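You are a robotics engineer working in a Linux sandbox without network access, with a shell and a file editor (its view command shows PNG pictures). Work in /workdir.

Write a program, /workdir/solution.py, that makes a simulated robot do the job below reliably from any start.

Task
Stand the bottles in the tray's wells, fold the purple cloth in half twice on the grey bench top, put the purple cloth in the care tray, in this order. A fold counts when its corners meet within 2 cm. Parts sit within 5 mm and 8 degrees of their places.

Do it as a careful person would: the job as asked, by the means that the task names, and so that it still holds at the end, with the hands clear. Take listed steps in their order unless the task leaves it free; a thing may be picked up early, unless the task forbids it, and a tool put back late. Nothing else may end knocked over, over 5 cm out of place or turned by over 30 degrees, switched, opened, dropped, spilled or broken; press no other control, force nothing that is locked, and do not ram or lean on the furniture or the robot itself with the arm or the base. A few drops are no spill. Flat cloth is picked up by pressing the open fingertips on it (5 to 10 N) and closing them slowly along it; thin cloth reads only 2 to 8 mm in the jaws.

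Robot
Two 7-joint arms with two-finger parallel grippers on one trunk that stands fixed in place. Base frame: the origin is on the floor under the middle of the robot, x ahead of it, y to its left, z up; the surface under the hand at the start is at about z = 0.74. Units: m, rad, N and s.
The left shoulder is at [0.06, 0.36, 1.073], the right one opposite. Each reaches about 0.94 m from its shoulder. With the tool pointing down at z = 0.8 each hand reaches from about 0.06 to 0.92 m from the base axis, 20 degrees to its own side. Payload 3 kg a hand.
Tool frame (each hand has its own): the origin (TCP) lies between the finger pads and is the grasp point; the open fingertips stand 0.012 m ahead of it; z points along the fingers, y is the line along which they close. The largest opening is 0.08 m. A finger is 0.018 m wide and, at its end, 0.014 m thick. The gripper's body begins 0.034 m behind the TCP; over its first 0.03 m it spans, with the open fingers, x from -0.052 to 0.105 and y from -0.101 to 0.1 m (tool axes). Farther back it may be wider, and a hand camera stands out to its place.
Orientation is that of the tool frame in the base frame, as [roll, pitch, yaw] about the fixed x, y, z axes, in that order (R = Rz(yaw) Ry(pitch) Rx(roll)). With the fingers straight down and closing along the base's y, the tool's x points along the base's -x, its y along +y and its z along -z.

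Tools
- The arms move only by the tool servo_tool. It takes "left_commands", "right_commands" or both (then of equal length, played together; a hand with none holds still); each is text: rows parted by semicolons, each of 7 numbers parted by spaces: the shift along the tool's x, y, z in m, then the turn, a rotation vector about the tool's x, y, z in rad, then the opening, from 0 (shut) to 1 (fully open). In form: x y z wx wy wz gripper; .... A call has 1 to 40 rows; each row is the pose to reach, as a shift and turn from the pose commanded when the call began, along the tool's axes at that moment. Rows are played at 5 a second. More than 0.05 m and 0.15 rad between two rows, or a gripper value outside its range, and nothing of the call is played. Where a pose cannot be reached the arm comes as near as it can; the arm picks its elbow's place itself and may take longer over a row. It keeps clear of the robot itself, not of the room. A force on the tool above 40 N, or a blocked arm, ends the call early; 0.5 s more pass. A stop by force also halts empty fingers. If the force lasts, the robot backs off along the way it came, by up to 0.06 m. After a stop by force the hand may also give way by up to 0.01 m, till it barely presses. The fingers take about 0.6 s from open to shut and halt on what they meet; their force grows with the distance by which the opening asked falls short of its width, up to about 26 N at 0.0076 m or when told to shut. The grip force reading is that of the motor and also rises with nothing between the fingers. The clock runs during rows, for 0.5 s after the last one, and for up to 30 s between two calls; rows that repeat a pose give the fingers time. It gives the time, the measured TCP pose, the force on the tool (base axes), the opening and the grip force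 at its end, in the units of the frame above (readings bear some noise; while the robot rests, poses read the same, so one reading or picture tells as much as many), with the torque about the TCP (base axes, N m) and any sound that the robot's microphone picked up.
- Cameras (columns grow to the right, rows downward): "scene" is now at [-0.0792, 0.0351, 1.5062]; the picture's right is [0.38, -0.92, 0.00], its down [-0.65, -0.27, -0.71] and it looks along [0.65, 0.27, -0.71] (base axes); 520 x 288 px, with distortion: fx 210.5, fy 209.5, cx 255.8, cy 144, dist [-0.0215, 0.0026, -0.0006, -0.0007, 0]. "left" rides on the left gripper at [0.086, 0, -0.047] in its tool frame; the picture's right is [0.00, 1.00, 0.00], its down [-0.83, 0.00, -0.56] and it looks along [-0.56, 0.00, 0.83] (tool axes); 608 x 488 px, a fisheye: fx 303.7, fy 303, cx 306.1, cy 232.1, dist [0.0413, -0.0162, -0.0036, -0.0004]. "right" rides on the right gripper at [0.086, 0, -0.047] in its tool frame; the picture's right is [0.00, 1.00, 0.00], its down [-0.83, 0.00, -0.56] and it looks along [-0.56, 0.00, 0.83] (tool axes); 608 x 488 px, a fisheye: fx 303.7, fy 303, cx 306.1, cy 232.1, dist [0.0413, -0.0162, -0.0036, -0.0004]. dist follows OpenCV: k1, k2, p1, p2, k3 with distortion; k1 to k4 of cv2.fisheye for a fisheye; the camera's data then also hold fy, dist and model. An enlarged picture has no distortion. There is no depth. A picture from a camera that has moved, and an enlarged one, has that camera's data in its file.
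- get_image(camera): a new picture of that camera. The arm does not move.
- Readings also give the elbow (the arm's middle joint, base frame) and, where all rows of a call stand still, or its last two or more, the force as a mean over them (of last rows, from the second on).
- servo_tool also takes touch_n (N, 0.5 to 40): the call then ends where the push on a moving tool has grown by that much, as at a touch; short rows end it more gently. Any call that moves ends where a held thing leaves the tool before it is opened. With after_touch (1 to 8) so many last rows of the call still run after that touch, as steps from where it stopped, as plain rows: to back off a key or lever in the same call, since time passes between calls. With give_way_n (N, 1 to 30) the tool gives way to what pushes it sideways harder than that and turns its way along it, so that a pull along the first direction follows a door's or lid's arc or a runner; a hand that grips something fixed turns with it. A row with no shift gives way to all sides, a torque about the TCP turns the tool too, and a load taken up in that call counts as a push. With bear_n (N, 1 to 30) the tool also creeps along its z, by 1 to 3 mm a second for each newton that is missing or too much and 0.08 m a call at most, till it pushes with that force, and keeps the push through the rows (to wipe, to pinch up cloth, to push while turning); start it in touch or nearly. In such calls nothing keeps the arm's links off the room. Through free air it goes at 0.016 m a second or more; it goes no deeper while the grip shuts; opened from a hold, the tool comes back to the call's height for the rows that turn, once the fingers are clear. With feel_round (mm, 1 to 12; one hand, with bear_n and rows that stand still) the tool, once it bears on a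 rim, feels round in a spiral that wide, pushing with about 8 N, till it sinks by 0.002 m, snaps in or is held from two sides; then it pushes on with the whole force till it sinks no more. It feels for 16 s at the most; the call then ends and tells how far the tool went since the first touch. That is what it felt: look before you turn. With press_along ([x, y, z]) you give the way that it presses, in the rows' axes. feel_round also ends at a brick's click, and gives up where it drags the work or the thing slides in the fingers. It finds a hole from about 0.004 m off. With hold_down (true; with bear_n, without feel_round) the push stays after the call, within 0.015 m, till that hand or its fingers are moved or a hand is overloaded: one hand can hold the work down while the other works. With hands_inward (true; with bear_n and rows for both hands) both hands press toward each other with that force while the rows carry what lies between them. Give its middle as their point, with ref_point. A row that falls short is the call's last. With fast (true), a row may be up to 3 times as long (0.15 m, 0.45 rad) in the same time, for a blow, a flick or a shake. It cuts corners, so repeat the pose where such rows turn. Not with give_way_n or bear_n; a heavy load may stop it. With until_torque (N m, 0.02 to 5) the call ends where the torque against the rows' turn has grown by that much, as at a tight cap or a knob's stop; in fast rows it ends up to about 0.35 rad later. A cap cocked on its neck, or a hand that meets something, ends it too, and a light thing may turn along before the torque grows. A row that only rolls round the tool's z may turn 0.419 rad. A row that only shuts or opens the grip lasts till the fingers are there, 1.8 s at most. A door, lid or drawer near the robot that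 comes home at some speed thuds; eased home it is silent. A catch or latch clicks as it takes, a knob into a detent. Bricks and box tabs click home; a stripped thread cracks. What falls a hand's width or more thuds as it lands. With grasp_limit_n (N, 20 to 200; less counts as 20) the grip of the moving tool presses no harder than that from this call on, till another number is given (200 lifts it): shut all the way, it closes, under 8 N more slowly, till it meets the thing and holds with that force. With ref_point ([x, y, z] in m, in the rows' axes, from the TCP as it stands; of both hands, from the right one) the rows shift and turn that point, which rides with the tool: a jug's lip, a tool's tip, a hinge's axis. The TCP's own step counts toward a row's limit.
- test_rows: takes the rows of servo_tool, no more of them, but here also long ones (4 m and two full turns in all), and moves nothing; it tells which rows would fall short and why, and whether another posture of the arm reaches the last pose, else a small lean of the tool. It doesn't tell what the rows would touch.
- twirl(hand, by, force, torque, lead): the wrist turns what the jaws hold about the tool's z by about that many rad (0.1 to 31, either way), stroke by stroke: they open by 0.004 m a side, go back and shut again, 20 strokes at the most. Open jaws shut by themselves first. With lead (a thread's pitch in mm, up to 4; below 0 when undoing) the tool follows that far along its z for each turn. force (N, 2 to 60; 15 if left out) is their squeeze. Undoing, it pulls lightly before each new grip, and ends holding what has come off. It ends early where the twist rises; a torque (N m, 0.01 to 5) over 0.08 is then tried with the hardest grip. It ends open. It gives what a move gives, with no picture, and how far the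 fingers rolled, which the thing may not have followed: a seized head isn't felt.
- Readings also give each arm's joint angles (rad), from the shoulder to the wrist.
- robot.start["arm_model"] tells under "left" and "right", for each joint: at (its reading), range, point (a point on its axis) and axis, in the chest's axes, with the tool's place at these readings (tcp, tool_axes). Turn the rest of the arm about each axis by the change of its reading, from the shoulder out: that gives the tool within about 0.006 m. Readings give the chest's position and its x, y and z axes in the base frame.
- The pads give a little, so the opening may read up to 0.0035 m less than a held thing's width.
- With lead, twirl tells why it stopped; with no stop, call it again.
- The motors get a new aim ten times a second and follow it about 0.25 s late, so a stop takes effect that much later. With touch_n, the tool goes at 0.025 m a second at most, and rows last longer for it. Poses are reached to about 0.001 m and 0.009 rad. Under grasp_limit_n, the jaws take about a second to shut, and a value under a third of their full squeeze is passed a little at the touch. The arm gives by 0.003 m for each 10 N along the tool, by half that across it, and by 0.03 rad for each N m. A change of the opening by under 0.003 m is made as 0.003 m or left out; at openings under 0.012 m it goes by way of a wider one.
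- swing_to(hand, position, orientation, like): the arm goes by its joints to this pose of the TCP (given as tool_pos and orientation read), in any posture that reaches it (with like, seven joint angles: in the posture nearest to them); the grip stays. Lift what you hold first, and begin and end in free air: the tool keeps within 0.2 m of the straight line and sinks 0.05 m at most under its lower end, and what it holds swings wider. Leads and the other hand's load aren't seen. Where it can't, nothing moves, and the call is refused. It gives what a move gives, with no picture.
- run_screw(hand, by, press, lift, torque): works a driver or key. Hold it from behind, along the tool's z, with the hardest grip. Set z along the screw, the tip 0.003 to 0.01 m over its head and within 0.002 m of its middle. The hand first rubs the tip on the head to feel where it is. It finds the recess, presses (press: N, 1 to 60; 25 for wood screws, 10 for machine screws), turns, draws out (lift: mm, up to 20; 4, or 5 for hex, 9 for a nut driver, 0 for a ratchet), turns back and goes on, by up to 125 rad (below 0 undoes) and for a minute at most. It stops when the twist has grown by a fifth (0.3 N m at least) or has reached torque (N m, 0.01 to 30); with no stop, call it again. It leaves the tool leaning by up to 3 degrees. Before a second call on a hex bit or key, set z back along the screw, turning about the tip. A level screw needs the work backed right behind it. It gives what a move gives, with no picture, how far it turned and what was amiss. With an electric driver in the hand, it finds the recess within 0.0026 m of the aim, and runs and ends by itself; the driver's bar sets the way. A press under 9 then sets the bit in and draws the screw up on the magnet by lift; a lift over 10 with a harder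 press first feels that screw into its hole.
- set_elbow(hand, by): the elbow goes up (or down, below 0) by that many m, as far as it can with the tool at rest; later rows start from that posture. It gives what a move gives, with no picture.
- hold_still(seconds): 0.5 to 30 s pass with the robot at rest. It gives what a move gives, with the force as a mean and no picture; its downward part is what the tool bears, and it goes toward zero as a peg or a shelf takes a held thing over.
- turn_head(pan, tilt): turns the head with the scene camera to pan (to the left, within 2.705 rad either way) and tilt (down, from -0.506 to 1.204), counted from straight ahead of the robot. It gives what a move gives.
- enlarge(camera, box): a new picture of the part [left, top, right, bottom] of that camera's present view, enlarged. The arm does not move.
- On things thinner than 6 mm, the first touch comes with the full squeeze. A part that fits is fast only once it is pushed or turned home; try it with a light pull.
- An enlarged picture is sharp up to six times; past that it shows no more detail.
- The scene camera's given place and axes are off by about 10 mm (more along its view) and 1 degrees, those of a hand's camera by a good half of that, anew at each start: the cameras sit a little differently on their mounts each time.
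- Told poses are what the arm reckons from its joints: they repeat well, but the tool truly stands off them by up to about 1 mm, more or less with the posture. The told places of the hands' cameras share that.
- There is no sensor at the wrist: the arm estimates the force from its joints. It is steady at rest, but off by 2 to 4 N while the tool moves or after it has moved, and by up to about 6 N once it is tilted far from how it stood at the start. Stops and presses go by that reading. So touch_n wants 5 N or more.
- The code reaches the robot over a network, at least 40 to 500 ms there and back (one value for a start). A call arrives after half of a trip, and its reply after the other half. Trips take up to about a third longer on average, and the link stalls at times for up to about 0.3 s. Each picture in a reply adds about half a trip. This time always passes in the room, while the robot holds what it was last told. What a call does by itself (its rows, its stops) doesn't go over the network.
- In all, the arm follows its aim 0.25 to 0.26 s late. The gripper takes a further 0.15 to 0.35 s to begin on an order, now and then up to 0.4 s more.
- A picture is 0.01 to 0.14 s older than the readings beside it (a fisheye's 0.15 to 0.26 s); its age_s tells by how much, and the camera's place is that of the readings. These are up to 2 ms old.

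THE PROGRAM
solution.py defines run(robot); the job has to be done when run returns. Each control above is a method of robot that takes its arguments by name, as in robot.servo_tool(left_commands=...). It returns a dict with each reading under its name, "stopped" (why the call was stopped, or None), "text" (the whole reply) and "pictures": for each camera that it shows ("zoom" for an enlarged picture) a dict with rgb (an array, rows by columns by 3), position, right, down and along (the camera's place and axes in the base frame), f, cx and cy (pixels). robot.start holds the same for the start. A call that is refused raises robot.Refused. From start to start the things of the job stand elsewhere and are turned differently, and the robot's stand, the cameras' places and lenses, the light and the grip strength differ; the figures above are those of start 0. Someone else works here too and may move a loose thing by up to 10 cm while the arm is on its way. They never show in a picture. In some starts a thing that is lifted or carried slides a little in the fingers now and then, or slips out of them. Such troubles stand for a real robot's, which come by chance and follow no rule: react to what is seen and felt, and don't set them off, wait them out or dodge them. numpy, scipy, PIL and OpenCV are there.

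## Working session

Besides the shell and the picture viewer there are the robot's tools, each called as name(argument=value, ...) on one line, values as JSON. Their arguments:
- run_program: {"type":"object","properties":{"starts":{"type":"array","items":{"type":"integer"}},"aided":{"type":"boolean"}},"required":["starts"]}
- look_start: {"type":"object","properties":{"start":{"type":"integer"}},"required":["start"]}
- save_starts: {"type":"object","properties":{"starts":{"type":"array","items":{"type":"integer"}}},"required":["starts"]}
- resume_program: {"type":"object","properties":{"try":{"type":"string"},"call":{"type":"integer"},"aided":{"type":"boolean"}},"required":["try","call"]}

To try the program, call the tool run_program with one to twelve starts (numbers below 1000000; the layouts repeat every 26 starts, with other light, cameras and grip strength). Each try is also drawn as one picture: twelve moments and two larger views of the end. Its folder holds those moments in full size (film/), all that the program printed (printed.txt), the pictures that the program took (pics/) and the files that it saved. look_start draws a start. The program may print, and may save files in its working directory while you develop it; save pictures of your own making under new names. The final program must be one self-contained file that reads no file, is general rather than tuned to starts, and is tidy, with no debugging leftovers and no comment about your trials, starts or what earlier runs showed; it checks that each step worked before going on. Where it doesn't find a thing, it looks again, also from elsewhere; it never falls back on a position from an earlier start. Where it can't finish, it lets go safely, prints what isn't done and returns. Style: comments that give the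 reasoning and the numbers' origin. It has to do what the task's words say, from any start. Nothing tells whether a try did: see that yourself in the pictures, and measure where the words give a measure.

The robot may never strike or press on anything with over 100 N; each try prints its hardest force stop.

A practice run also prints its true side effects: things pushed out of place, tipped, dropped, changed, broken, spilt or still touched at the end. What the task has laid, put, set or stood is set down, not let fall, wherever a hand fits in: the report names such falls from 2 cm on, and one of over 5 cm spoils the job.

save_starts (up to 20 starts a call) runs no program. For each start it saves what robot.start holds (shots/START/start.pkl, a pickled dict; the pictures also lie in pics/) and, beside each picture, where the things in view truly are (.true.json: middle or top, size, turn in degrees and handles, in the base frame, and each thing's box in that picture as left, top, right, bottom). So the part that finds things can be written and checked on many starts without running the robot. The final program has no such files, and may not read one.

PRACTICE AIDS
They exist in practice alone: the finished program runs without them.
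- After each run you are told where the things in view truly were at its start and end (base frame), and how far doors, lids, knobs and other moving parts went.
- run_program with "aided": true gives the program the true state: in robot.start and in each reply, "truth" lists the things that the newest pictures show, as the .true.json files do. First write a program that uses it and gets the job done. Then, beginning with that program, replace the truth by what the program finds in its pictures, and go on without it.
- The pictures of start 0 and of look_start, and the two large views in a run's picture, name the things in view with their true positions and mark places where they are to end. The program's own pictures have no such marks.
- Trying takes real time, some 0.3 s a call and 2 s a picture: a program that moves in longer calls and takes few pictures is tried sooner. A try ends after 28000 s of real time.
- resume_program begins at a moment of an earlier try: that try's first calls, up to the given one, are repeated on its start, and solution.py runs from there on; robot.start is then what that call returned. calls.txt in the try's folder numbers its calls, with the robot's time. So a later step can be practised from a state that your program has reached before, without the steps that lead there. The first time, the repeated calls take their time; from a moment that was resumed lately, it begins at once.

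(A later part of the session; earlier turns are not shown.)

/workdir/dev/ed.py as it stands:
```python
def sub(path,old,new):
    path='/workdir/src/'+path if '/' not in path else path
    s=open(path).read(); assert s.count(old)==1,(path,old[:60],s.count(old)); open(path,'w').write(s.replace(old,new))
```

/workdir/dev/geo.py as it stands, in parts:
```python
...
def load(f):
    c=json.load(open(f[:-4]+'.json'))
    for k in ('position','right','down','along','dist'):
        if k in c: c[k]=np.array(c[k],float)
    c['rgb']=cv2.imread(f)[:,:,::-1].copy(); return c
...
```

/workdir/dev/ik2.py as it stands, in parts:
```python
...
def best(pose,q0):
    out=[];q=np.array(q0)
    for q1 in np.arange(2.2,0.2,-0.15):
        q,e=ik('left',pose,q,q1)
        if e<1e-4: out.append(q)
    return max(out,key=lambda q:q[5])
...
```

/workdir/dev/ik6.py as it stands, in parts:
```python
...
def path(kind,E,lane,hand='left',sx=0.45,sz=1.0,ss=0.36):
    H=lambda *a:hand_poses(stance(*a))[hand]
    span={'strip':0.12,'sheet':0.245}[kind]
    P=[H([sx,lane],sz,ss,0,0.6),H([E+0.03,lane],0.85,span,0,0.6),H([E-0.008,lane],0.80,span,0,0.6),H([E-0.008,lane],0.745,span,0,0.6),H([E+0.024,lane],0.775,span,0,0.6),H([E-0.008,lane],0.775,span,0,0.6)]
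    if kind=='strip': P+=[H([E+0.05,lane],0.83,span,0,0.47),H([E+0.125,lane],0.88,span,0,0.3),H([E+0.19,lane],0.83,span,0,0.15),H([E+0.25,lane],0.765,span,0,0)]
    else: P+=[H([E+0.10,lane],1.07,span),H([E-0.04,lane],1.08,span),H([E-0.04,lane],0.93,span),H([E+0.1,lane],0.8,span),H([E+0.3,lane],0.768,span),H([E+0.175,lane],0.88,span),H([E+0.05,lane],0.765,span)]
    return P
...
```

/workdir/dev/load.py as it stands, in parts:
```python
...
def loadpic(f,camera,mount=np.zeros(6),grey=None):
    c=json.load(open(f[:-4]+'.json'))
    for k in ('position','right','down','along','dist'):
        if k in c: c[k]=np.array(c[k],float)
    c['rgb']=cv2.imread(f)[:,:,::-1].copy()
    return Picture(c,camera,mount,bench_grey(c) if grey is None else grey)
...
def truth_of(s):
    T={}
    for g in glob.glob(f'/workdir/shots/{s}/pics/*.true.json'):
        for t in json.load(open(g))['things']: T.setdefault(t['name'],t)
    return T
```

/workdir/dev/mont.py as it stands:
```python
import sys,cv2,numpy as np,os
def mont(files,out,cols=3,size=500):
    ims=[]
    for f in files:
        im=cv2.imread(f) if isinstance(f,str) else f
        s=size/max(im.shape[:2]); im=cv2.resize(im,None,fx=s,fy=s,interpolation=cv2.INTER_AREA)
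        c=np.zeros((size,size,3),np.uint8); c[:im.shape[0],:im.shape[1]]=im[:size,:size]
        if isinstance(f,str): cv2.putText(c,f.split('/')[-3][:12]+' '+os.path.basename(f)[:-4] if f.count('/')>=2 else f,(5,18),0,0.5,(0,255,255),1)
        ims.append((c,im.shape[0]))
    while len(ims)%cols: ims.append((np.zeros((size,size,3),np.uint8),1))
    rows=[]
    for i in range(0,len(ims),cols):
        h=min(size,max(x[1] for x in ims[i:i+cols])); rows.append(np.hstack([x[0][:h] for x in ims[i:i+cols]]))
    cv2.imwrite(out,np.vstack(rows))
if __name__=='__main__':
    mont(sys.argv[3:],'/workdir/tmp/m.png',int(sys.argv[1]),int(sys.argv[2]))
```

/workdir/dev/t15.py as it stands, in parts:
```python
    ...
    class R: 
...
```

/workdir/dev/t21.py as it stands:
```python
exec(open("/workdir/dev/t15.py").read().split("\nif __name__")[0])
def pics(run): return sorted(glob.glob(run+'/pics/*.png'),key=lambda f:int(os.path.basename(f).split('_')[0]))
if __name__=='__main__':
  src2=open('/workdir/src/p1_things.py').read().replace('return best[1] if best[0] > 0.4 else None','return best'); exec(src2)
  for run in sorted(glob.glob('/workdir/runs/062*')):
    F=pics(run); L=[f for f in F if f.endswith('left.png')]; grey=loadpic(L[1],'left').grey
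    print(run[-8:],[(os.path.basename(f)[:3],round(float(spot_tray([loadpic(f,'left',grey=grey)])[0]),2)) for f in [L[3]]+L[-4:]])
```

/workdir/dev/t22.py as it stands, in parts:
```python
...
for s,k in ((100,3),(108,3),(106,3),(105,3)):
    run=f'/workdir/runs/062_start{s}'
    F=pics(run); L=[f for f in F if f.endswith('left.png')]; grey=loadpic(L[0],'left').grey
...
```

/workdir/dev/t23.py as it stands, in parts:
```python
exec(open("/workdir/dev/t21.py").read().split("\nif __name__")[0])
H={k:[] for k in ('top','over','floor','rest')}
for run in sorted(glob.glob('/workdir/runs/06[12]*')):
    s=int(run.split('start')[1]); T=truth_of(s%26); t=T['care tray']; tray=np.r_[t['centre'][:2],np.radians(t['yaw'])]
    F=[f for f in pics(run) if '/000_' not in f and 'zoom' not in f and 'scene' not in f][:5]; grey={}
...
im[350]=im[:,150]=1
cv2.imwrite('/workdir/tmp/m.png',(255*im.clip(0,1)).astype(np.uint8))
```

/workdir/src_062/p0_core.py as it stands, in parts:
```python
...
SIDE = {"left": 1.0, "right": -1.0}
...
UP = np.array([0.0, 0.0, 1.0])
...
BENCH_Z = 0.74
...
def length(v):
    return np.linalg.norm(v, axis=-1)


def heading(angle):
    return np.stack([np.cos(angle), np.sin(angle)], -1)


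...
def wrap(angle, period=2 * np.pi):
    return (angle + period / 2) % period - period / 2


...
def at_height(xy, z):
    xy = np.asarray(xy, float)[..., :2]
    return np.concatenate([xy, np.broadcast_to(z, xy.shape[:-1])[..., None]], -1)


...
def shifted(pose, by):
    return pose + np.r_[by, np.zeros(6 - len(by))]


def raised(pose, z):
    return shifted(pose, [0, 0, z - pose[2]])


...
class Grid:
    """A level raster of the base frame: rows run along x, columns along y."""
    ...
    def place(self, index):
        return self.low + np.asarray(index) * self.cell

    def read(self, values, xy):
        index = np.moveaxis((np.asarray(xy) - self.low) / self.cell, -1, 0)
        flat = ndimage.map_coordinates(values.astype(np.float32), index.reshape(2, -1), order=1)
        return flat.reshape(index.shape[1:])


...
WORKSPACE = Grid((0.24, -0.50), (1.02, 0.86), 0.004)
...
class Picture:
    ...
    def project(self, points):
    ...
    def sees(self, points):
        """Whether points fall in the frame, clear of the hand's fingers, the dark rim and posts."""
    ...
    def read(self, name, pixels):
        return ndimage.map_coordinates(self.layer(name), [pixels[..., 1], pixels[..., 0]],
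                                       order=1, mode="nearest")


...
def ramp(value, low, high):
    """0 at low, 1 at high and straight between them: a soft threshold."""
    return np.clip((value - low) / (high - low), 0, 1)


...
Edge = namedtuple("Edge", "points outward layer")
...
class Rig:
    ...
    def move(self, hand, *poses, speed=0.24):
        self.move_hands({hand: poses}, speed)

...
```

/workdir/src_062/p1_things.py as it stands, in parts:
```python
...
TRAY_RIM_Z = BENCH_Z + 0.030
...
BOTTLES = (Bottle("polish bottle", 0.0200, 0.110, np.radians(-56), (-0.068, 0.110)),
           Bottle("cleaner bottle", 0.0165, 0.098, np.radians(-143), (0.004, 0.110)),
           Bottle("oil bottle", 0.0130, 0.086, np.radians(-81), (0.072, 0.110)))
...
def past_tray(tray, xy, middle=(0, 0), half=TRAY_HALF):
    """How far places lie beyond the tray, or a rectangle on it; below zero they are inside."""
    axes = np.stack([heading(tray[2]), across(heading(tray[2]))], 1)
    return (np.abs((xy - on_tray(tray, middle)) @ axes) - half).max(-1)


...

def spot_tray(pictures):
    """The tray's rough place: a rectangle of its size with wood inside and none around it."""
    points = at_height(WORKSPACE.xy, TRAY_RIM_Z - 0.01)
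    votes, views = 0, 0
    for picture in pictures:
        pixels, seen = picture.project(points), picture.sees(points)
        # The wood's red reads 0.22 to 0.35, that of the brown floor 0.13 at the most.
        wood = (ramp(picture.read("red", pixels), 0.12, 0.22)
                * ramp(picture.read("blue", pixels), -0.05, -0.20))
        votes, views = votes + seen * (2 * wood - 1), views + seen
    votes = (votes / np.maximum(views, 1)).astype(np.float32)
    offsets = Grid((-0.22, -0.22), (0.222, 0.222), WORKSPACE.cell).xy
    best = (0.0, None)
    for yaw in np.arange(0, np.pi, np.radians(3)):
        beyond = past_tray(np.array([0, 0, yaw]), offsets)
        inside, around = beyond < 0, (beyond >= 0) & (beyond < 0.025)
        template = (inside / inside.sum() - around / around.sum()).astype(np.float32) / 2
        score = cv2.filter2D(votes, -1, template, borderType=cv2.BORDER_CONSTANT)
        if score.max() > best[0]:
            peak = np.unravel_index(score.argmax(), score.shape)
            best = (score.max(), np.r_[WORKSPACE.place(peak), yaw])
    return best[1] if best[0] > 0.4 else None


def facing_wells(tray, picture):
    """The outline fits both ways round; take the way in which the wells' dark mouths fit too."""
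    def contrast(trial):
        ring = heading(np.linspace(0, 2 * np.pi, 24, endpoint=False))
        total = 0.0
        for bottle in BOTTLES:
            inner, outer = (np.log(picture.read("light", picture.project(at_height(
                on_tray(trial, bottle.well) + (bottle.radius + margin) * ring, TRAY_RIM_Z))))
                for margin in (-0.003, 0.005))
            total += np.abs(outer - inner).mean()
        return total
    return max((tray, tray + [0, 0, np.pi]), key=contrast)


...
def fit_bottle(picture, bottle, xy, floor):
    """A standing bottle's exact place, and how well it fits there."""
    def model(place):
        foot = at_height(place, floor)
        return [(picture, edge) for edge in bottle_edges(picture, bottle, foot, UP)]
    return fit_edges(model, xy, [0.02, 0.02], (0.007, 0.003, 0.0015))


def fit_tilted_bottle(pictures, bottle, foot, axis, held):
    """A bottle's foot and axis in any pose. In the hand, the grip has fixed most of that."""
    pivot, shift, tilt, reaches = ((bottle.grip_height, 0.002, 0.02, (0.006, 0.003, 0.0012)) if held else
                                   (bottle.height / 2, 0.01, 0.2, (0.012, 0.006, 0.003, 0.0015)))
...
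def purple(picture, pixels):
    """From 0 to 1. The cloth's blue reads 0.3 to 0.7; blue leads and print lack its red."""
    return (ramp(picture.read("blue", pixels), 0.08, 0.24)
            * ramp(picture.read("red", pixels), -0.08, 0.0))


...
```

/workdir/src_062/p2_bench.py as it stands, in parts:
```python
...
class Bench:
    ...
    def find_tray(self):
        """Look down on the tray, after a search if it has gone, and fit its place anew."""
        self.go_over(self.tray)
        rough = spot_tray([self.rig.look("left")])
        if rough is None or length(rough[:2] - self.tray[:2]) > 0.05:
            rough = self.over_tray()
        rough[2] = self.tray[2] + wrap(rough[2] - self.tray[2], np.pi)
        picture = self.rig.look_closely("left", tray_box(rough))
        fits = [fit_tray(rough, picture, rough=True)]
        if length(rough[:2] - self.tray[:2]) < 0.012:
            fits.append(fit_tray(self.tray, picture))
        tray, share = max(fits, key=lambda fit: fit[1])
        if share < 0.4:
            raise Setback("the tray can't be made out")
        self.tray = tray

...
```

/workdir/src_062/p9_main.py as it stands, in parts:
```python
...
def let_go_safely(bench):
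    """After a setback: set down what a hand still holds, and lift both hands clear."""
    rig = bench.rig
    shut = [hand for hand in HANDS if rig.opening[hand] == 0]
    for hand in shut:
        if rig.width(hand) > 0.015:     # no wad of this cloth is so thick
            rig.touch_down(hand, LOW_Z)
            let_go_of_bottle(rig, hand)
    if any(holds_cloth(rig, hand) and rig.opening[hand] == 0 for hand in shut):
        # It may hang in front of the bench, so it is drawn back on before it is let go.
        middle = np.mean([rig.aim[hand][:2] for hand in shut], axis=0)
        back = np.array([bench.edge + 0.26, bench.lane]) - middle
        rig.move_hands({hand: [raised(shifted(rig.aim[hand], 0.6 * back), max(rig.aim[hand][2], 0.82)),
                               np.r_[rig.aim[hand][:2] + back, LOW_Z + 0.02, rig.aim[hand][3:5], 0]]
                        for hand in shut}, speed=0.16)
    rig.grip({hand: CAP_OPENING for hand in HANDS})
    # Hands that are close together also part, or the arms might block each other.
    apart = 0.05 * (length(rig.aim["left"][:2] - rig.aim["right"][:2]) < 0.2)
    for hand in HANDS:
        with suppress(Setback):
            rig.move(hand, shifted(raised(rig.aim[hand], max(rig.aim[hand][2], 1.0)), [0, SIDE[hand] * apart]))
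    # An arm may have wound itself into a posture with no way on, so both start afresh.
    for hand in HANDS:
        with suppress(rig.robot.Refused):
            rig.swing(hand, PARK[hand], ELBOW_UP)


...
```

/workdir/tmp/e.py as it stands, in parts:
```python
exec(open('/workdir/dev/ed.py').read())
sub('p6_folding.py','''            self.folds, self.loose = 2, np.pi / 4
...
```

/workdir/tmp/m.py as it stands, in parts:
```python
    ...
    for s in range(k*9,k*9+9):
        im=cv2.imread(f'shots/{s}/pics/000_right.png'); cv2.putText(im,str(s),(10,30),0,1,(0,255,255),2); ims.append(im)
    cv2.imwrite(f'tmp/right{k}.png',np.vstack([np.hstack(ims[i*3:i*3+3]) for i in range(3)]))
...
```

```bash
cd /workdir && cat dev/t15.py | head -30; cat > dev/t24.py <<'EOF'
exec(open("/workdir/dev/t21.py").read().split("\nif __name__")[0])
old=open('/workdir/src_062/p1_things.py').read()
def mk(src):
    g=dict(globals()); exec(src.replace('return best[1] if best[0] > 0.4 else None','return best').replace('return best[1] if best[0] > 0.45 else None','return best').replace('return best[1] if best[0] > 0.5 else None','return best'),g); return g['spot_tray']
f0=mk(old); f1=mk(open('/workdir/src/p1_things.py').read())
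for run in sorted(glob.glob('/workdir/runs/062*')):
    s=int(run.split('start')[1]); T=truth_of(s%26); t=T['care tray']; tray=np.r_[t['centre'][:2],np.radians(t['yaw'])]
    F=[f for f in pics(run) if '/000_' not in f]; L=[f for f in F if f.endswith('left.png')]; R=[f for f in F if f.endswith('right.png')]
    gl=loadpic(L[0],'left').grey; gr=loadpic(R[0],'right').grey
    sets=[[loadpic(f,'left',grey=gl) for f in L[:2]]+[loadpic(f,'right',grey=gr) for f in R[:2]]]+[[loadpic(f,'left',grey=gl)] for f in [L[2]]+L[-3:]]
    out=[]
    for P in sets:
        a,b=f0(P),f1(P)
        out.append('%.2f>%.2f(%2.0f,%2.0f)'%(a[0],b[0],1000*length(b[1][:2]-tray[:2]),np.degrees(wrap(b[1][2]-tray[2],np.pi))))
    print(s,*out)
EOF
python3 - <<'EOF'
exec(open('/workdir/dev/ed.py').read())
sub('p1_things.py','''        # The wood's red reads 0.22 to 0.35, that of the brown floor 0.13 at the most.
        wood = (ramp(picture.read("red", pixels), 0.12, 0.22)
                * ramp(picture.read("blue", pixels), -0.05, -0.20))
        votes, views = votes + seen * (2 * wood - 1), views + seen
''','''        red, blue = picture.read("red", pixels), picture.read("blue", pixels)
        # In this mix the wood reads 0.08 to 0.34, the brown floor 0.07 at the most.
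        wood = ramp(red + 0.4 * blue, 0.05, 0.11) * ramp(blue, -0.03, -0.12)
        # The cloth may lie in the tray or beside it, so it has no say.
        votes, views = votes + seen * (2 * wood - 1) * (1 - purple(picture, pixels)), views + seen
''')
sub('p9_main.py','''            rig.move(hand, shifted(raised(rig.aim[hand], max(rig.aim[hand][2], 1.0)), [0, SIDE[hand] * apart]))
''','''            above = raised(rig.aim[hand], max(rig.aim[hand][2], 1.0))
            rig.move(hand, shifted(above, [0, SIDE[hand] * apart]))
''')
EOF
python3 dev/t24.py
```

```text
exec(open("/workdir/dev/t14.py").read().split("\nif __name__")[0])
def bench_at(run,which=0):
    """state at the which-th roll_clear"""
    L=open(run+'/log.txt').read().splitlines()
    m=[l for l in L if l.startswith('fit_mounts')][-1]
    mount={h:nums(m.split(h+':')[1])[:6] for h in HANDS}
    tray=nums(m.split('->')[1])[:3]
    i=[i for i,l in enumerate(L) if l.startswith('INSPECT')][which]
    n=nums(L[i].split('bottle')[1]); b=[b for b in BOTTLES if b.name in L[i]][0]
    k=sum(1 for l in L[:i] if 'get_image' in l or ' enlarge ' in l)
    fs=sorted([f for f in glob.glob(run+'/pics/*.png') if not os.path.basename(f).startswith('000')],key=lambda f:int(os.path.basename(f).split('_')[0]))
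    fs=[f for f in fs[:k] if 'zoom' not in f][-4:]
    P=[loadpic(f,h,mount[h]) for f in fs for h in HANDS if h in f]
    class R: 
        aim=dict(PARK)
        def can_follow(s,h,p): print('   try',h,p[3].round(2),p[-4].round(2)); return False
        def way_to(s,h,p): return [p]*3
    B=Bench(R()); B.tray=tray; B.cloth,B.bare=cloth_cells(P),bare_cells(P)
    B.bottles={x:(spot_bottle(P,tray,x) or (well_floor(tray,x),UP)) for x in BOTTLES}
    return B,b,n[:3],n[3:6],P
if __name__=='__main__':
    B,b,f,a,P=bench_at('/workdir/runs/060_start'+sys.argv[1],int(sys.argv[2]))
    print(b.name,f,a,B.bottles.values(),relay_place(B,b))
    print(plan_righting(B,b,f,a))
100 0.62>0.62(32,89) 0.51>0.80( 6,-1) 0.27>0.50( 9,-1) 0.37>0.53( 9,-1) 0.35>0.52( 4, 2)
101 0.73>0.67( 3, 0) 0.72>0.83( 3, 0) 0.25>0.51( 6, 0) 0.38>0.52( 6, 0) 0.45>0.59( 3, 0)
102 0.77>0.72( 8, 0) 0.74>0.91( 6, 0) 0.25>0.54( 8, 0) 0.43>0.58(12, 0) 0.53>0.68( 6, 0)
103 0.75>0.70( 2, 1) 0.78>0.92( 8, 1) 0.77>0.72( 2,-2) 0.72>0.86( 8, 1) 0.45>0.69( 8, 1)
104 0.62>0.60(51,88) 0.63>0.67( 6,-2) 0.62>0.57( 6,-2) 0.65>0.70(14,-2) 0.28>0.49(14,-2)
105 0.72>0.69(15,-1) 0.80>0.93( 6,-1) 0.70>0.70(26,-1) 0.74>0.89( 6,-1) 0.43>0.71( 6,-1)
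106 0.76>0.72( 7, 1) 0.58>0.78( 5, 1) 0.25>0.43( 5, 1) 0.31>0.45( 5,-2) 0.36>0.50(10, 1)
107 0.74>0.70(18, 0) 0.71>0.78( 7, 0) 0.53>0.72( 4, 0) 0.49>0.63( 4, 0) 0.49>0.63( 7, 0)
108 0.67>0.65(44,89) 0.53>0.73( 2,-4) 0.17>0.37(38,89) 0.36>0.45( 4, 2) 0.41>0.47( 4, 2)
109 0.73>0.70(15,-2) 0.62>0.74( 4,-2) 0.31>0.47( 2, 1) 0.32>0.47(30,-89) 0.32>0.46(39,-89)
110 0.71>0.63( 7, 0) 0.72>0.75( 7, 0) 0.44>0.59( 4, 0) 0.35>0.47(42,87) 0.30>0.42(10, 0)
111 0.63>0.61( 9,-1) 0.75>0.84(13,-1) 0.59>0.56( 8,-1) 0.73>0.82(13,-1) 0.41>0.63(13,-1)
```

```bash
cd /workdir && cat > dev/t25.py <<'EOF'
exec(open("/workdir/dev/t21.py").read().split("\nif __name__")[0])
src=open('/workdir/src/p1_things.py').read().replace('    offsets = Grid((-0.22','    return votes\n    offsets = Grid((-0.22')
g=dict(globals()); exec(src,g); f1=g['spot_tray']
rows=[]
for s in sys.argv[1:]:
    run='/workdir/runs/062_start'+s; s=int(s); T=truth_of(s%26); t=T['care tray']; tray=np.r_[t['centre'][:2],np.radians(t['yaw'])]
    F=[f for f in pics(run) if '/000_' not in f]; L=[f for f in F if f.endswith('left.png')]
    gl=loadpic(L[0],'left').grey; row=[]
    for f in (L[2],L[-1]):
        p=loadpic(f,'left',grey=gl); v=f1([p])
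        px=p.project(at_height(WORKSPACE.xy,0.76)).astype(np.float32)
        im=cv2.remap(p.data['rgb'],px[...,0],px[...,1],cv2.INTER_LINEAR)[...,::-1]
        c=((tray[:2]-WORKSPACE.low)/WORKSPACE.cell).astype(int)
        for a in (im,np.repeat(((v+1)*127).astype(np.uint8)[...,None],3,2)):
            a=np.pad(a,((60,60),(60,60),(0,0)))[c[0]:c[0]+120,c[1]:c[1]+120][::-1,::-1]
            row.append(cv2.resize(np.ascontiguousarray(a),(260,260)))
    rows.append(np.hstack(row))
cv2.imwrite('/workdir/tmp/m.png',np.vstack(rows))
EOF
python3 dev/t25.py 106 108 109 110
```

```text
(no output)
```

View /workdir/tmp/m.png

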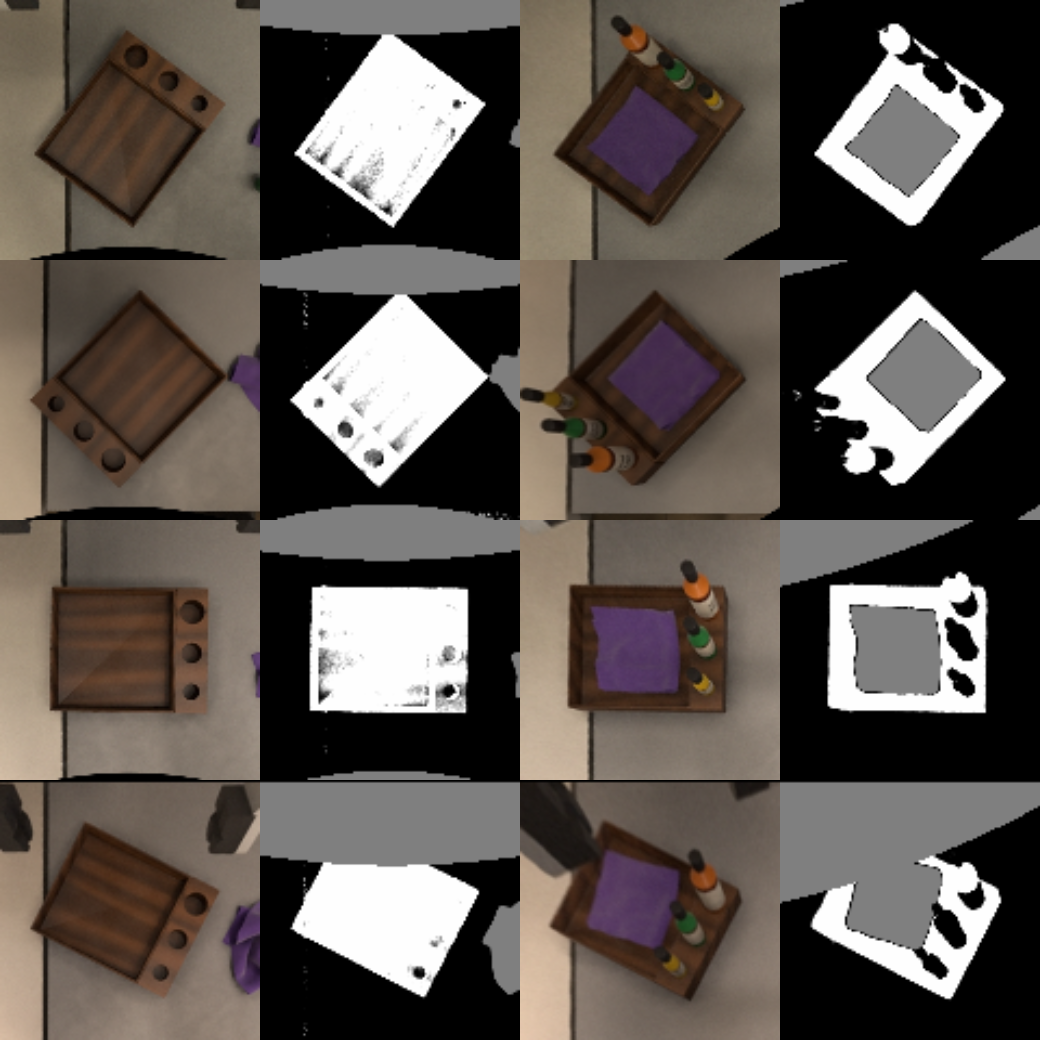

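```bash
cd /workdir && python3 - <<'EOF'
exec(open('/workdir/dev/ed.py').read())
sub('p1_things.py','''    votes = (votes / np.maximum(views, 1)).astype(np.float32)
''','''    # Gaps as narrow as a bottle are closed: those in the wells hide the wood behind them.
    votes = cv2.morphologyEx((votes / np.maximum(views, 1)).astype(np.float32), cv2.MORPH_CLOSE,
                             cv2.getStructuringElement(cv2.MORPH_ELLIPSE, (13, 13)))
''')
EOF
python3 dev/t24.py
```

```text
100 0.62>0.63(32,89) 0.51>0.82( 6,-1) 0.27>0.52( 6,-1) 0.37>0.56( 6,-1) 0.35>0.56( 6,-1)
101 0.73>0.64( 3, 0) 0.72>0.79( 3, 0) 0.25>0.57( 6, 0) 0.38>0.58( 6, 0) 0.45>0.67( 6, 0)
102 0.77>0.72( 8, 0) 0.74>0.89( 6, 0) 0.25>0.61( 8, 0) 0.43>0.64(12, 0) 0.53>0.77( 6, 0)
103 0.75>0.70( 2, 1) 0.78>0.94( 8, 1) 0.77>0.78( 2,-2) 0.72>0.92( 8, 1) 0.45>0.73( 8, 1)
104 0.62>0.60(51,-89) 0.63>0.66( 2,-2) 0.62>0.67( 6,-2) 0.65>0.67( 5,-2) 0.28>0.53(34,88)
105 0.72>0.69(15,-1) 0.80>0.87( 6,-1) 0.70>0.78(22,-1) 0.74>0.89( 6,-1) 0.43>0.72(10,-1)
106 0.76>0.72( 7, 1) 0.58>0.78( 5, 1) 0.25>0.50( 1, 1) 0.31>0.52( 1,-2) 0.36>0.60( 7,-2)
107 0.74>0.69(18, 0) 0.71>0.81( 7, 0) 0.53>0.78( 4, 0) 0.49>0.73( 4, 0) 0.49>0.68( 7, 0)
108 0.67>0.65(44,89) 0.53>0.73( 2,-4) 0.17>0.38(38,89) 0.36>0.43( 4,-4) 0.41>0.51(61,77)
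109 0.73>0.69(15,-2) 0.62>0.76( 7,-2) 0.31>0.52( 2, 1) 0.32>0.54( 7,-2) 0.32>0.51(38,-89)
110 0.71>0.62( 7, 0) 0.72>0.69( 7, 0) 0.44>0.63( 4, 0) 0.35>0.54( 6, 0) 0.30>0.50(10, 0)
111 0.63>0.60(69,89) 0.75>0.82(13,-1) 0.59>0.61( 8,-1) 0.73>0.85(13,-1) 0.41>0.66(13,-1)
```

```bash
cd /workdir && cat > dev/t26.py <<'EOF'
exec(open("/workdir/dev/t24.py").read().split("\nfor run")[0])
for run in sorted(glob.glob('/workdir/runs/06[12]*')):
    s=int(run.split('start')[1]); T=truth_of(s%26); t=T['care tray']; tray=np.r_[t['centre'][:2],np.radians(t['yaw'])]
    F=[f for f in pics(run) if '/000_' not in f]; L=[f for f in F if f.endswith('left.png')]
    gl=loadpic(L[0],'left').grey; out=[]
    for f in L:
        p=loadpic(f,'left',grey=gl)
        if abs(p.axes[2,2]+np.cos(0.597-0.35))<0.004 and p.position[2]<1.125:
            b=f1([p]); out.append('%s %.2f(%2.0f,%2.0f)'%(os.path.basename(f)[:3],b[0],1000*length(b[1][:2]-tray[:2]),np.degrees(wrap(b[1][2]-tray[2],np.pi))))
    print(s,*out)
EOF
python3 dev/t26.py
```

```text
16 009 0.90( 6, 1) 104 0.88( 6, 1) 132 0.87( 6, 1) 298 0.89( 6, 1)
18 009 0.72( 7, 2) 283 0.72( 3, 2)
19 009 0.86( 9, 0) 365 0.89( 6, 0)
20 009 0.84(10,-1) 389 0.86(10,-1)
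23 009 0.85( 3, 0) 528 0.89( 3, 0)
24 009 0.84( 0, 0) 128 0.83( 0, 0) 287 0.83( 0, 0)
25 009 0.83( 7, 1) 121 0.82( 7, 1) 261 0.81( 7, 1)
29 009 0.74(13,-3) 098 0.76(11,-3) 124 0.74(13,-3) 314 0.74(13,-3)
40 009 0.82( 4, 1) 362 0.87( 6,-2)
6 009 0.65( 2, 0) 101 0.63( 2, 0) 129 0.62( 2, 0) 302 0.64( 2, 0)
7 009 0.84( 1,-1) 300 0.86( 3,-1)
8 009 0.84( 5, 1) 304 0.83( 8, 1)
100 009 0.82( 6,-1) 448 0.81( 8,-1) 463 0.62( 6,-1)
101 009 0.79( 3, 0) 266 0.81( 3, 0) 282 0.62( 3, 0)
102 009 0.89( 6, 0) 320 0.88( 6, 0) 336 0.72( 6, 0)
103 009 0.94( 8, 1) 248 0.92( 8, 1) 264 0.73( 8, 1)
104 009 0.66( 2,-2) 104 0.64( 2,-2) 129 0.64( 2,-2) 266 0.67( 5,-2) 282 0.53(34,88)
105 009 0.87( 6,-1) 101 0.90( 6,-1) 125 0.90( 6,-1) 256 0.89( 6,-1) 273 0.72(10,-1)
106 009 0.78( 5, 1) 348 0.78( 5, 1) 365 0.60( 5, 1) 577 0.78( 5, 1) 593 0.60( 5, 1)
107 009 0.81( 7, 0) 102 0.80( 7, 0) 133 0.81( 7, 0) 308 0.80( 7, 0) 324 0.64( 7, 0)
108 009 0.73( 2,-4) 124 0.72( 2,-4) 689 0.73( 2,-4) 704 0.53( 4, 2)
109 009 0.76( 7,-2) 367 0.79( 4,-2) 383 0.60( 4,-2)
110 009 0.69( 7, 0) 099 0.68( 7, 0) 124 0.68( 7, 0) 299 0.70( 7, 0) 315 0.55( 7, 0)
111 009 0.82(13,-1) 314 0.85(13,-1) 331 0.66(13,-1)
```

```bash
cd /workdir && cat > dev/t27.py <<'EOF'
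exec(open("/workdir/dev/t21.py").read().split("\nif __name__")[0])
src=open('/workdir/src/p1_things.py').read()
g=dict(globals()); exec(src.replace('    offsets = Grid((-0.22','    return votes\n    offsets = Grid((-0.22'),g); f1=g['spot_tray']
row=[]
for a in sys.argv[1:]:
    s,n=a.split(':')
    run=glob.glob('/workdir/runs/06[12]_start'+s)[0]; s=int(s); T=truth_of(s%26); t=T['care tray']; tray=np.r_[t['centre'][:2],np.radians(t['yaw'])]
    F=[f for f in pics(run) if '/000_' not in f]; L=[f for f in F if f.endswith('left.png')]
    gl=loadpic(L[0],'left').grey
    p=loadpic(run+'/pics/%s_left.png'%n,'left',grey=gl); v=f1([p]); print(tray,p.position)
    px=p.project(at_height(WORKSPACE.xy,0.76)).astype(np.float32)
    im=cv2.remap(p.data['rgb'],px[...,0],px[...,1],cv2.INTER_LINEAR)[...,::-1]
    c=((tray[:2]-WORKSPACE.low)/WORKSPACE.cell).astype(int); col=[]
    for a in (im,np.repeat(((v+1)*127).astype(np.uint8)[...,None],3,2)):
        a=np.pad(a,((60,60),(60,60),(0,0)))[c[0]:c[0]+120,c[1]:c[1]+120][::-1,::-1]
        col.append(cv2.resize(np.ascontiguousarray(a),(240,240)))
    row.append(np.vstack(col))
cv2.imwrite('/workdir/tmp/m.png',np.hstack(row))
EOF
python3 dev/t27.py 104:009 104:282 6:009 108:704
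```

```text
[0.67   0.457  1.6581] [0.6637 0.454  1.1194]
[0.67   0.457  1.6581] [0.6534 0.4553 1.1196]
[0.784  0.434  2.6704] [0.6747 0.4281 1.1197]
[0.582  0.48   0.8029] [0.5671 0.4793 1.1199]
```

View /workdir/tmp/m.png

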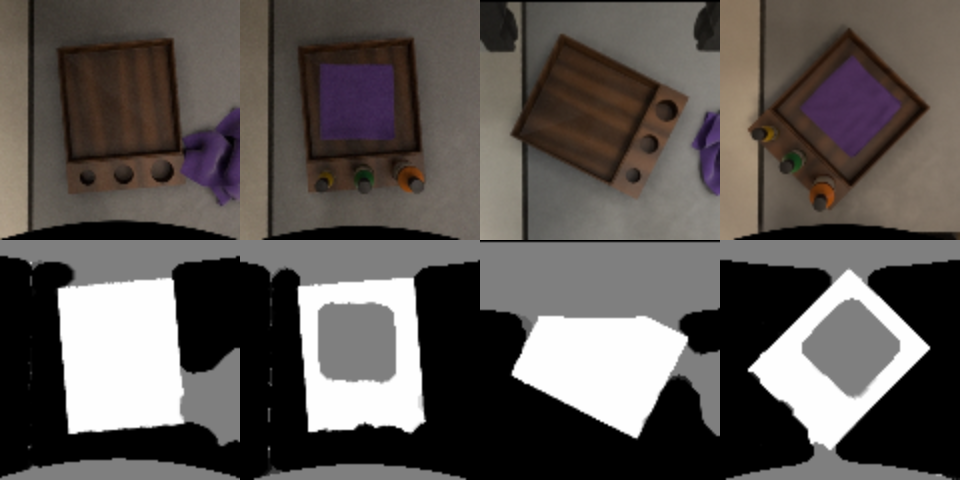

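```bash
cd /workdir && python3 - <<'EOF'
s=open('src/p1_things.py').read()
a=s.index('def spot_tray'); b=s.index('def facing_wells')
s=s[:a]+'''def spot_tray(pictures):
    """The tray's rough place: a rectangle of its size with wood inside and none around it."""
    points = at_height(WORKSPACE.xy, TRAY_RIM_Z - 0.01)
    wood, views = 0, 0
    for picture in pictures:
        pixels = picture.project(points)
        red, blue = picture.read("red", pixels), picture.read("blue", pixels)
        # The cloth may lie in the tray or beside it, so it has no say.
        seen = picture.sees(points) & (purple(picture, pixels) < 0.5)
        # In this mix the wood reads 0.08 to 0.34, the brown floor 0.07 at the most.
        wood = wood + seen * ramp(red + 0.4 * blue, 0.05, 0.11) * ramp(blue, -0.03, -0.12)
        views = views + seen
    # Gaps as narrow as a bottle are closed: those in the wells hide the wood behind them.
    wood = cv2.morphologyEx((wood / np.maximum(views, 1)).astype(np.float32), cv2.MORPH_CLOSE,
                            cv2.getStructuringElement(cv2.MORPH_ELLIPSE, (13, 13)))
    votes = (2 * wood - 1) * (views > 0)
    offsets = Grid((-0.22, -0.22), (0.222, 0.222), WORKSPACE.cell).xy
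    best = (0.0, None)
    for yaw in np.arange(0, np.pi, np.radians(3)):
        # Blur and the walls' height make the wood look up to 1 cm wider than it is.
        beyond = past_tray(np.array([0, 0, yaw]), offsets)
        inside, around = beyond < 0.004, (beyond > 0.008) & (beyond < 0.03)
        template = (inside / inside.sum() - around / around.sum()).astype(np.float32) / 2
        score = cv2.filter2D(votes, -1, template, borderType=cv2.BORDER_CONSTANT)
        if score.max() > best[0]:
            peak = np.unravel_index(score.argmax(), score.shape)
            best = (score.max(), np.r_[WORKSPACE.place(peak), yaw])
    return best[1] if best[0] > 0.4 else None


'''+s[b:]
open('src/p1_things.py','w').write(s)
EOF
python3 dev/t26.py; python3 dev/t24.py
```

```text
16 009 0.87( 1,-2) 104 0.87( 6,-5) 132 0.87( 6,-5) 298 0.88( 7,-2)
18 009 0.92( 3, 2) 283 0.93( 3, 2)
19 009 0.97( 9, 0) 365 0.96( 6,-3)
20 009 0.94(10,-1) 389 0.93(10,-1)
23 009 0.88( 6,-3) 528 0.89( 6,-3)
24 009 0.94( 4, 0) 128 0.93( 0, 0) 287 0.93( 0,-3)
25 009 0.99( 4, 1) 121 0.97( 4,-2) 261 0.96( 4,-2)
29 009 0.80( 9, 0) 098 0.82( 9, 0) 124 0.80( 9, 0) 314 0.79( 9, 0)
40 009 0.95( 4, 1) 362 0.94( 6,-2)
6 009 0.77( 4, 0) 101 0.73( 4, 0) 129 0.72( 4, 0) 302 0.72( 8, 0)
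7 009 0.94( 3,-1) 300 0.92( 1,-1)
8 009 0.99( 5, 1) 304 0.96( 5, 1)
100 009 0.98( 4,-1) 448 0.98( 4,-1) 463 0.77( 4,-1)
101 009 0.97( 3, 0) 266 0.94( 3, 0) 282 0.77( 3, 0)
102 009 0.89( 0, 0) 320 0.90( 0, 0) 336 0.74( 0, 0)
103 009 0.96( 8, 1) 248 0.95( 8,-2) 264 0.77( 8,-2)
104 009 0.93( 8,-2) 104 0.91( 8,-2) 129 0.92( 8,-2) 266 0.95( 8,-2) 282 0.77( 8,-2)
105 009 0.93(10,-1) 101 0.93(10,-1) 125 0.93(10,-1) 256 0.93(10,-1) 273 0.76(10,-1)
106 009 0.95( 1, 1) 348 0.92( 5, 1) 365 0.74( 5, 1) 577 0.92( 1, 1) 593 0.75( 5, 1)
107 009 0.78( 4, 3) 102 0.77( 4, 3) 133 0.78( 4, 3) 308 0.77( 4, 3) 324 0.61( 4, 3)
108 009 0.95( 2,-1) 124 0.94( 2,-1) 689 0.96( 2,-1) 704 0.77( 2,-1)
109 009 0.99( 4, 1) 367 0.95( 7, 1) 383 0.77( 7, 1)
110 009 0.76( 6, 0) 099 0.75( 6, 0) 124 0.75( 6, 0) 299 0.74( 6, 0) 315 0.59( 6, 0)
111 009 0.91(13,-1) 314 0.91(11,-1) 331 0.75(13,-1)
100 0.62>0.76( 0,-1) 0.51>0.98( 4,-1) 0.27>0.54( 4,-1) 0.37>0.71( 4,-1) 0.35>0.72( 0,-1)
101 0.73>0.87( 3, 0) 0.72>0.97( 3, 0) 0.25>0.60( 3,-3) 0.38>0.70( 6, 0) 0.45>0.80( 6, 0)
102 0.77>0.88( 4, 0) 0.74>0.89( 0, 0) 0.25>0.61( 8,-3) 0.43>0.73( 8, 0) 0.53>0.78( 4, 0)
103 0.75>0.86( 6,-2) 0.78>0.96( 8, 1) 0.77>0.92( 4,-2) 0.72>0.95( 8,-2) 0.45>0.77( 8,-2)
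104 0.62>0.74( 2,-2) 0.63>0.93( 8,-2) 0.62>0.79( 5,-2) 0.65>0.95( 8,-2) 0.28>0.77( 8,-2)
105 0.72>0.79(10,-4) 0.80>0.93(10,-1) 0.70>0.76(19,-1) 0.74>0.93(10,-1) 0.43>0.76(10,-1)
106 0.76>0.87( 1, 1) 0.58>0.95( 1, 1) 0.25>0.54( 6, 1) 0.31>0.66( 7, 1) 0.36>0.76( 5, 1)
107 0.74>0.83(14, 0) 0.71>0.78( 4, 3) 0.53>0.77( 2, 0) 0.49>0.79( 4, 0) 0.49>0.74( 7, 3)
108 0.67>0.81( 4,-1) 0.53>0.95( 2,-1) 0.17>0.38( 8,-1) 0.36>0.66( 7,-1) 0.41>0.69( 4,-1)
109 0.73>0.84(15, 1) 0.62>0.99( 4, 1) 0.31>0.63( 4, 1) 0.32>0.75( 7, 1) 0.32>0.76( 4, 1)
110 0.71>0.80( 2, 0) 0.72>0.76( 6, 0) 0.44>0.72(10, 0) 0.35>0.71( 2, 0) 0.30>0.58( 2, 0)
111 0.63>0.73(16,-1) 0.75>0.91(13,-1) 0.59>0.74(11,-1) 0.73>0.91(11,-1) 0.41>0.75(13,-1)
```

```bash
cd /workdir && python3 - <<'EOF'
exec(open('/workdir/dev/ed.py').read())
sub('p2_bench.py','''        if length(rough[:2] - self.tray[:2]) < 0.012:''','''        if length(rough[:2] - self.tray[:2]) < 0.02:''')
EOF
for s in 100 106 108 109; do echo == $s; cat runs/062_start$s/printed.txt | cut -c1-220; wc -l runs/062_start$s/calls.txt; done; sed -n 25,75p runs/062_start100/calls.txt | cut -c1-110; ls runs/062_start100/pics | grep png | sort -n | sed -n 10,60p | tr '\n' ' '
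```

```text
== 100
Setback: the cleaner bottle is not where it was seen
Setback: the cleaner bottle is not where it was seen
Setback: the tray is nowhere to be seen
Done.
439 runs/062_start100/calls.txt
== 106
Setback: the tray is nowhere to be seen
Setback: stopped in row 2 (left hand): the held thing left the tool; the commanded pose is now the measured one
Setback: the tray is nowhere to be seen
Done.
563 runs/062_start106/calls.txt
== 108
Setback: stopped in row 4 (left hand): the held thing left the tool; the commanded pose is now the measured one
Setback: the tray is nowhere to be seen
Done.
669 runs/062_start108/calls.txt
== 109
Setback: it found no way there; nothing moved
Setback: the tray is nowhere to be seen
Done.
359 runs/062_start109/calls.txt
25 42.3 s enlarge
26 50.7 s servo_tool
27 50.9 s get_image
28 51.1 s get_image
29 53.1 s servo_tool
30 53.3 s get_image
31 53.6 s get_image
32 57.1 s servo_tool
33 57.3 s enlarge
34 61.0 s servo_tool
35 61.1 s get_image
36 61.4 s get_image
37 63.4 s servo_tool
38 63.6 s get_image
39 63.9 s get_image
40 71.1 s servo_tool
41 75.6 s servo_tool
42 75.8 s enlarge
43 77.6 s servo_tool
44 79.1 s servo_tool
45 81.8 s servo_tool
46 83.6 s servo_tool
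47 85.1 s servo_tool
48 86.8 s servo_tool
49 90.1 s servo_tool
50 90.2 s get_image
51 90.5 s get_image
52 92.5 s servo_tool
53 92.7 s get_image
54 93.0 s get_image
55 100.9 s servo_tool
56 105.8 s servo_tool
57 106.0 s enlarge
58 107.8 s servo_tool
59 109.5 s servo_tool
60 117.1 s servo_tool
61 117.3 s enlarge
62 117.7 s enlarge
63 119.3 s servo_tool
64 120.3 s servo_tool
65 123.0 s servo_tool
66 124.5 s servo_tool
67 126.1 s servo_tool
68 130.0 s servo_tool
69 130.2 s get_image
70 130.5 s get_image
71 132.5 s servo_tool
72 132.7 s get_image
73 133.0 s get_image
74 138.6 s servo_tool
75 146.5 s servo_tool
014_zoom.png 017_zoom.png 019_zoom.png 022_zoom.png 026_zoom.png 028_zoom.png 031_zoom.png 034_left.png 035_right.png 037_left.png 038_right.png 041_zoom.png 043_left.png 044_right.png 047_left.png 048_right.png 052_zoom.png 063_left.png 064_right.png 066_left.png 067_right.png 071_zoom.png 077_zoom.png 078_zoom.png 086_left.png 087_right.png 090_left.png 091_right.png 095_zoom.png 103_left.png 104_right.png 106_left.png 107_right.png 111_zoom.png 120_left.png 121_right.png 123_left.png 124_right.png 128_zoom.png 137_left.png 138_right.png 140_left.png 141_right.png 145_zoom.png 150_zoom.png 151_zoom.png 161_left.png 162_right.png 164_left.png 165_right.png 168_zoom.png 
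```

```bash
cd /workdir/runs/062_start100/pics && python3 /workdir/dev/mont.py 3 400 086_left.png 091_right.png 095_zoom.png 111_zoom.png 128_zoom.png 145_zoom.png; ls | grep png | sort -n | sed -n 61,90p | tr '\n' ' '
```

```text
171_zoom.png 173_zoom.png 182_left.png 183_right.png 185_left.png 186_right.png 190_zoom.png 192_zoom.png 196_zoom.png 200_zoom.png 201_zoom.png 209_zoom.png 216_left.png 217_right.png 219_left.png 220_right.png 223_left.png 224_right.png 226_left.png 227_right.png 231_zoom.png 249_zoom.png 270_zoom.png 277_zoom.png 298_zoom.png 313_zoom.png 329_zoom.png 344_zoom.png 360_zoom.png 368_zoom.png 
```

View /workdir/tmp/m.png

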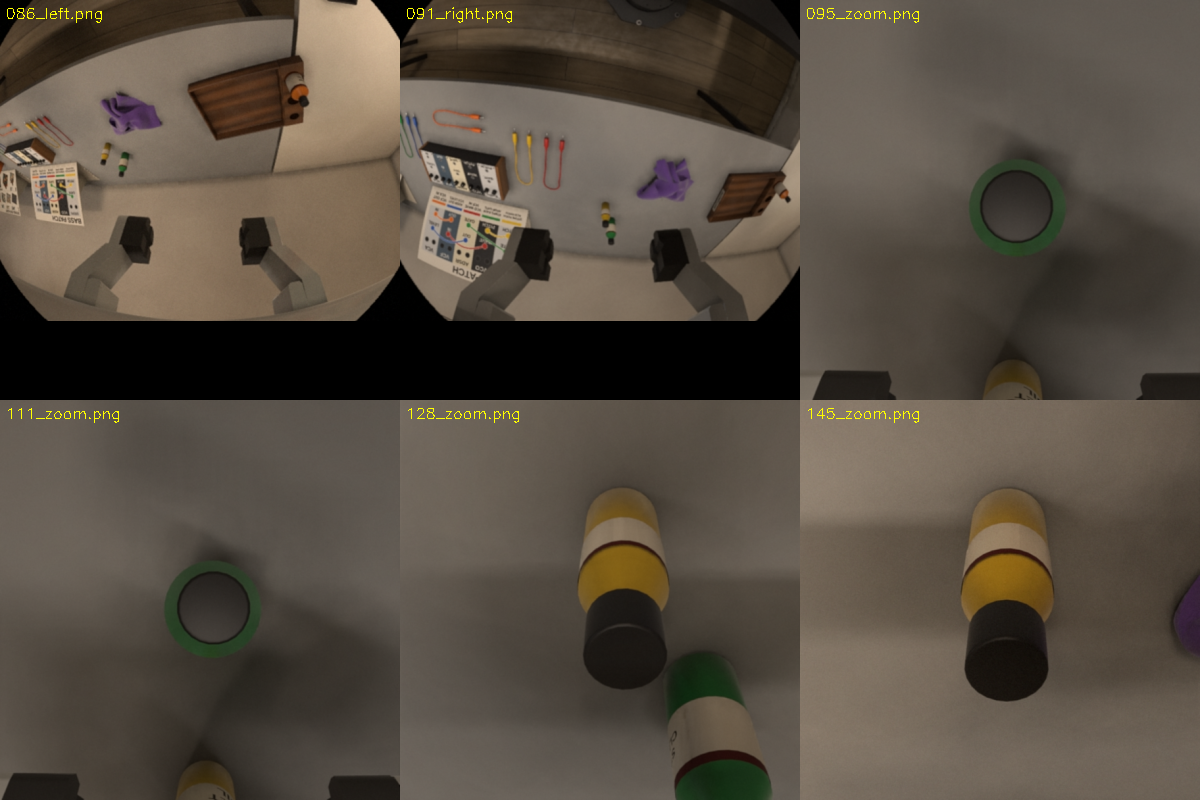

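```bash
cd /workdir && python3 - <<'EOF'
exec(open('/workdir/dev/ed.py').read())
sub('p1_things.py','''    """A standing bottle's exact place, and how well it fits there."""
    def model(place):
        foot = at_height(place, floor)
        return''','''    """A standing bottle's exact place, and how well it fits there."""
    # From straight above, the shoulder hides everything under it and only its rim is left.
    from_above = length(picture.position[:2] - xy) < bottle.radius + 0.01
    ring = at_height(heading(np.arange(40) * np.pi / 20), 0)

    def model(place):
        foot = at_height(place, floor)
        if from_above:
            return [(picture, Edge(foot + bottle.shoulder * UP + bottle.radius * ring, ring, "tint"))]
        return''')
EOF
cat > dev/t28.py <<'EOF'
exec(open("/workdir/dev/t21.py").read().split("\nif __name__")[0])
run='/workdir/runs/062_start100'; T=truth_of(100%26); c=np.array(T['cleaner bottle']['centre'][:2]); print(c)
for n in ('095','111','168','171','173'):
    J=json.load(open(run+'/pics/%s_zoom.json'%n))
    for h in ('right',):
        grey=loadpic(run+'/pics/091_right.png','right').grey
        p=loadpic(run+'/pics/%s_zoom.png'%n,h,grey=grey)
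        print(n,p.position.round(3),[(lambda r:((1000*(r[0]-c)).round(1),round(r[1],2)))(fit_bottle(p,BOTTLES[1],c+d,BENCH_Z)) for d in ([0,0],[.004,.003],[-.004,.003],[0,-0.006])])
EOF
python3 dev/t28.py
```

```text
[ 0.86  -0.039]
095 [ 0.859 -0.04   0.977] [(array([-0.9, -1.9]), np.float64(0.32)), (array([ 3.2, -0.5]), np.float64(0.38)), (array([-0.9, -1.5]), np.float64(0.35)), (array([1. , 0.6]), np.float64(0.32))]
111 [ 0.858 -0.038  0.977] [(array([-0.4, -2.1]), np.float64(0.38)), (array([ 3.7, -1.2]), np.float64(0.32)), (array([-0.3, -1.2]), np.float64(0.35)), (array([ 2.4, -0. ]), np.float64(0.3))]
168 [ 0.695 -0.022  1.016] [(array([-3.3,  4.9]), np.float64(0.57)), (array([-3.3,  4.9]), np.float64(0.57)), (array([-3.3,  4.9]), np.float64(0.57)), (array([-3.3,  4.9]), np.float64(0.57))]
171 [ 0.755 -0.166  1.017] [(array([-2.3, -4.7]), np.float64(0.57)), (array([-2.2, -4.7]), np.float64(0.56)), (array([-2.2, -4.7]), np.float64(0.56)), (array([-2.3, -4.7]), np.float64(0.57))]
173 [ 0.741 -0.087  0.9  ] [(array([-9.2, -3.1]), np.float64(0.36)), (array([1.4, 0.3]), np.float64(0.24)), (array([-9.2, -3.1]), np.float64(0.36)), (array([-9.2, -3.1]), np.float64(0.38))]
```

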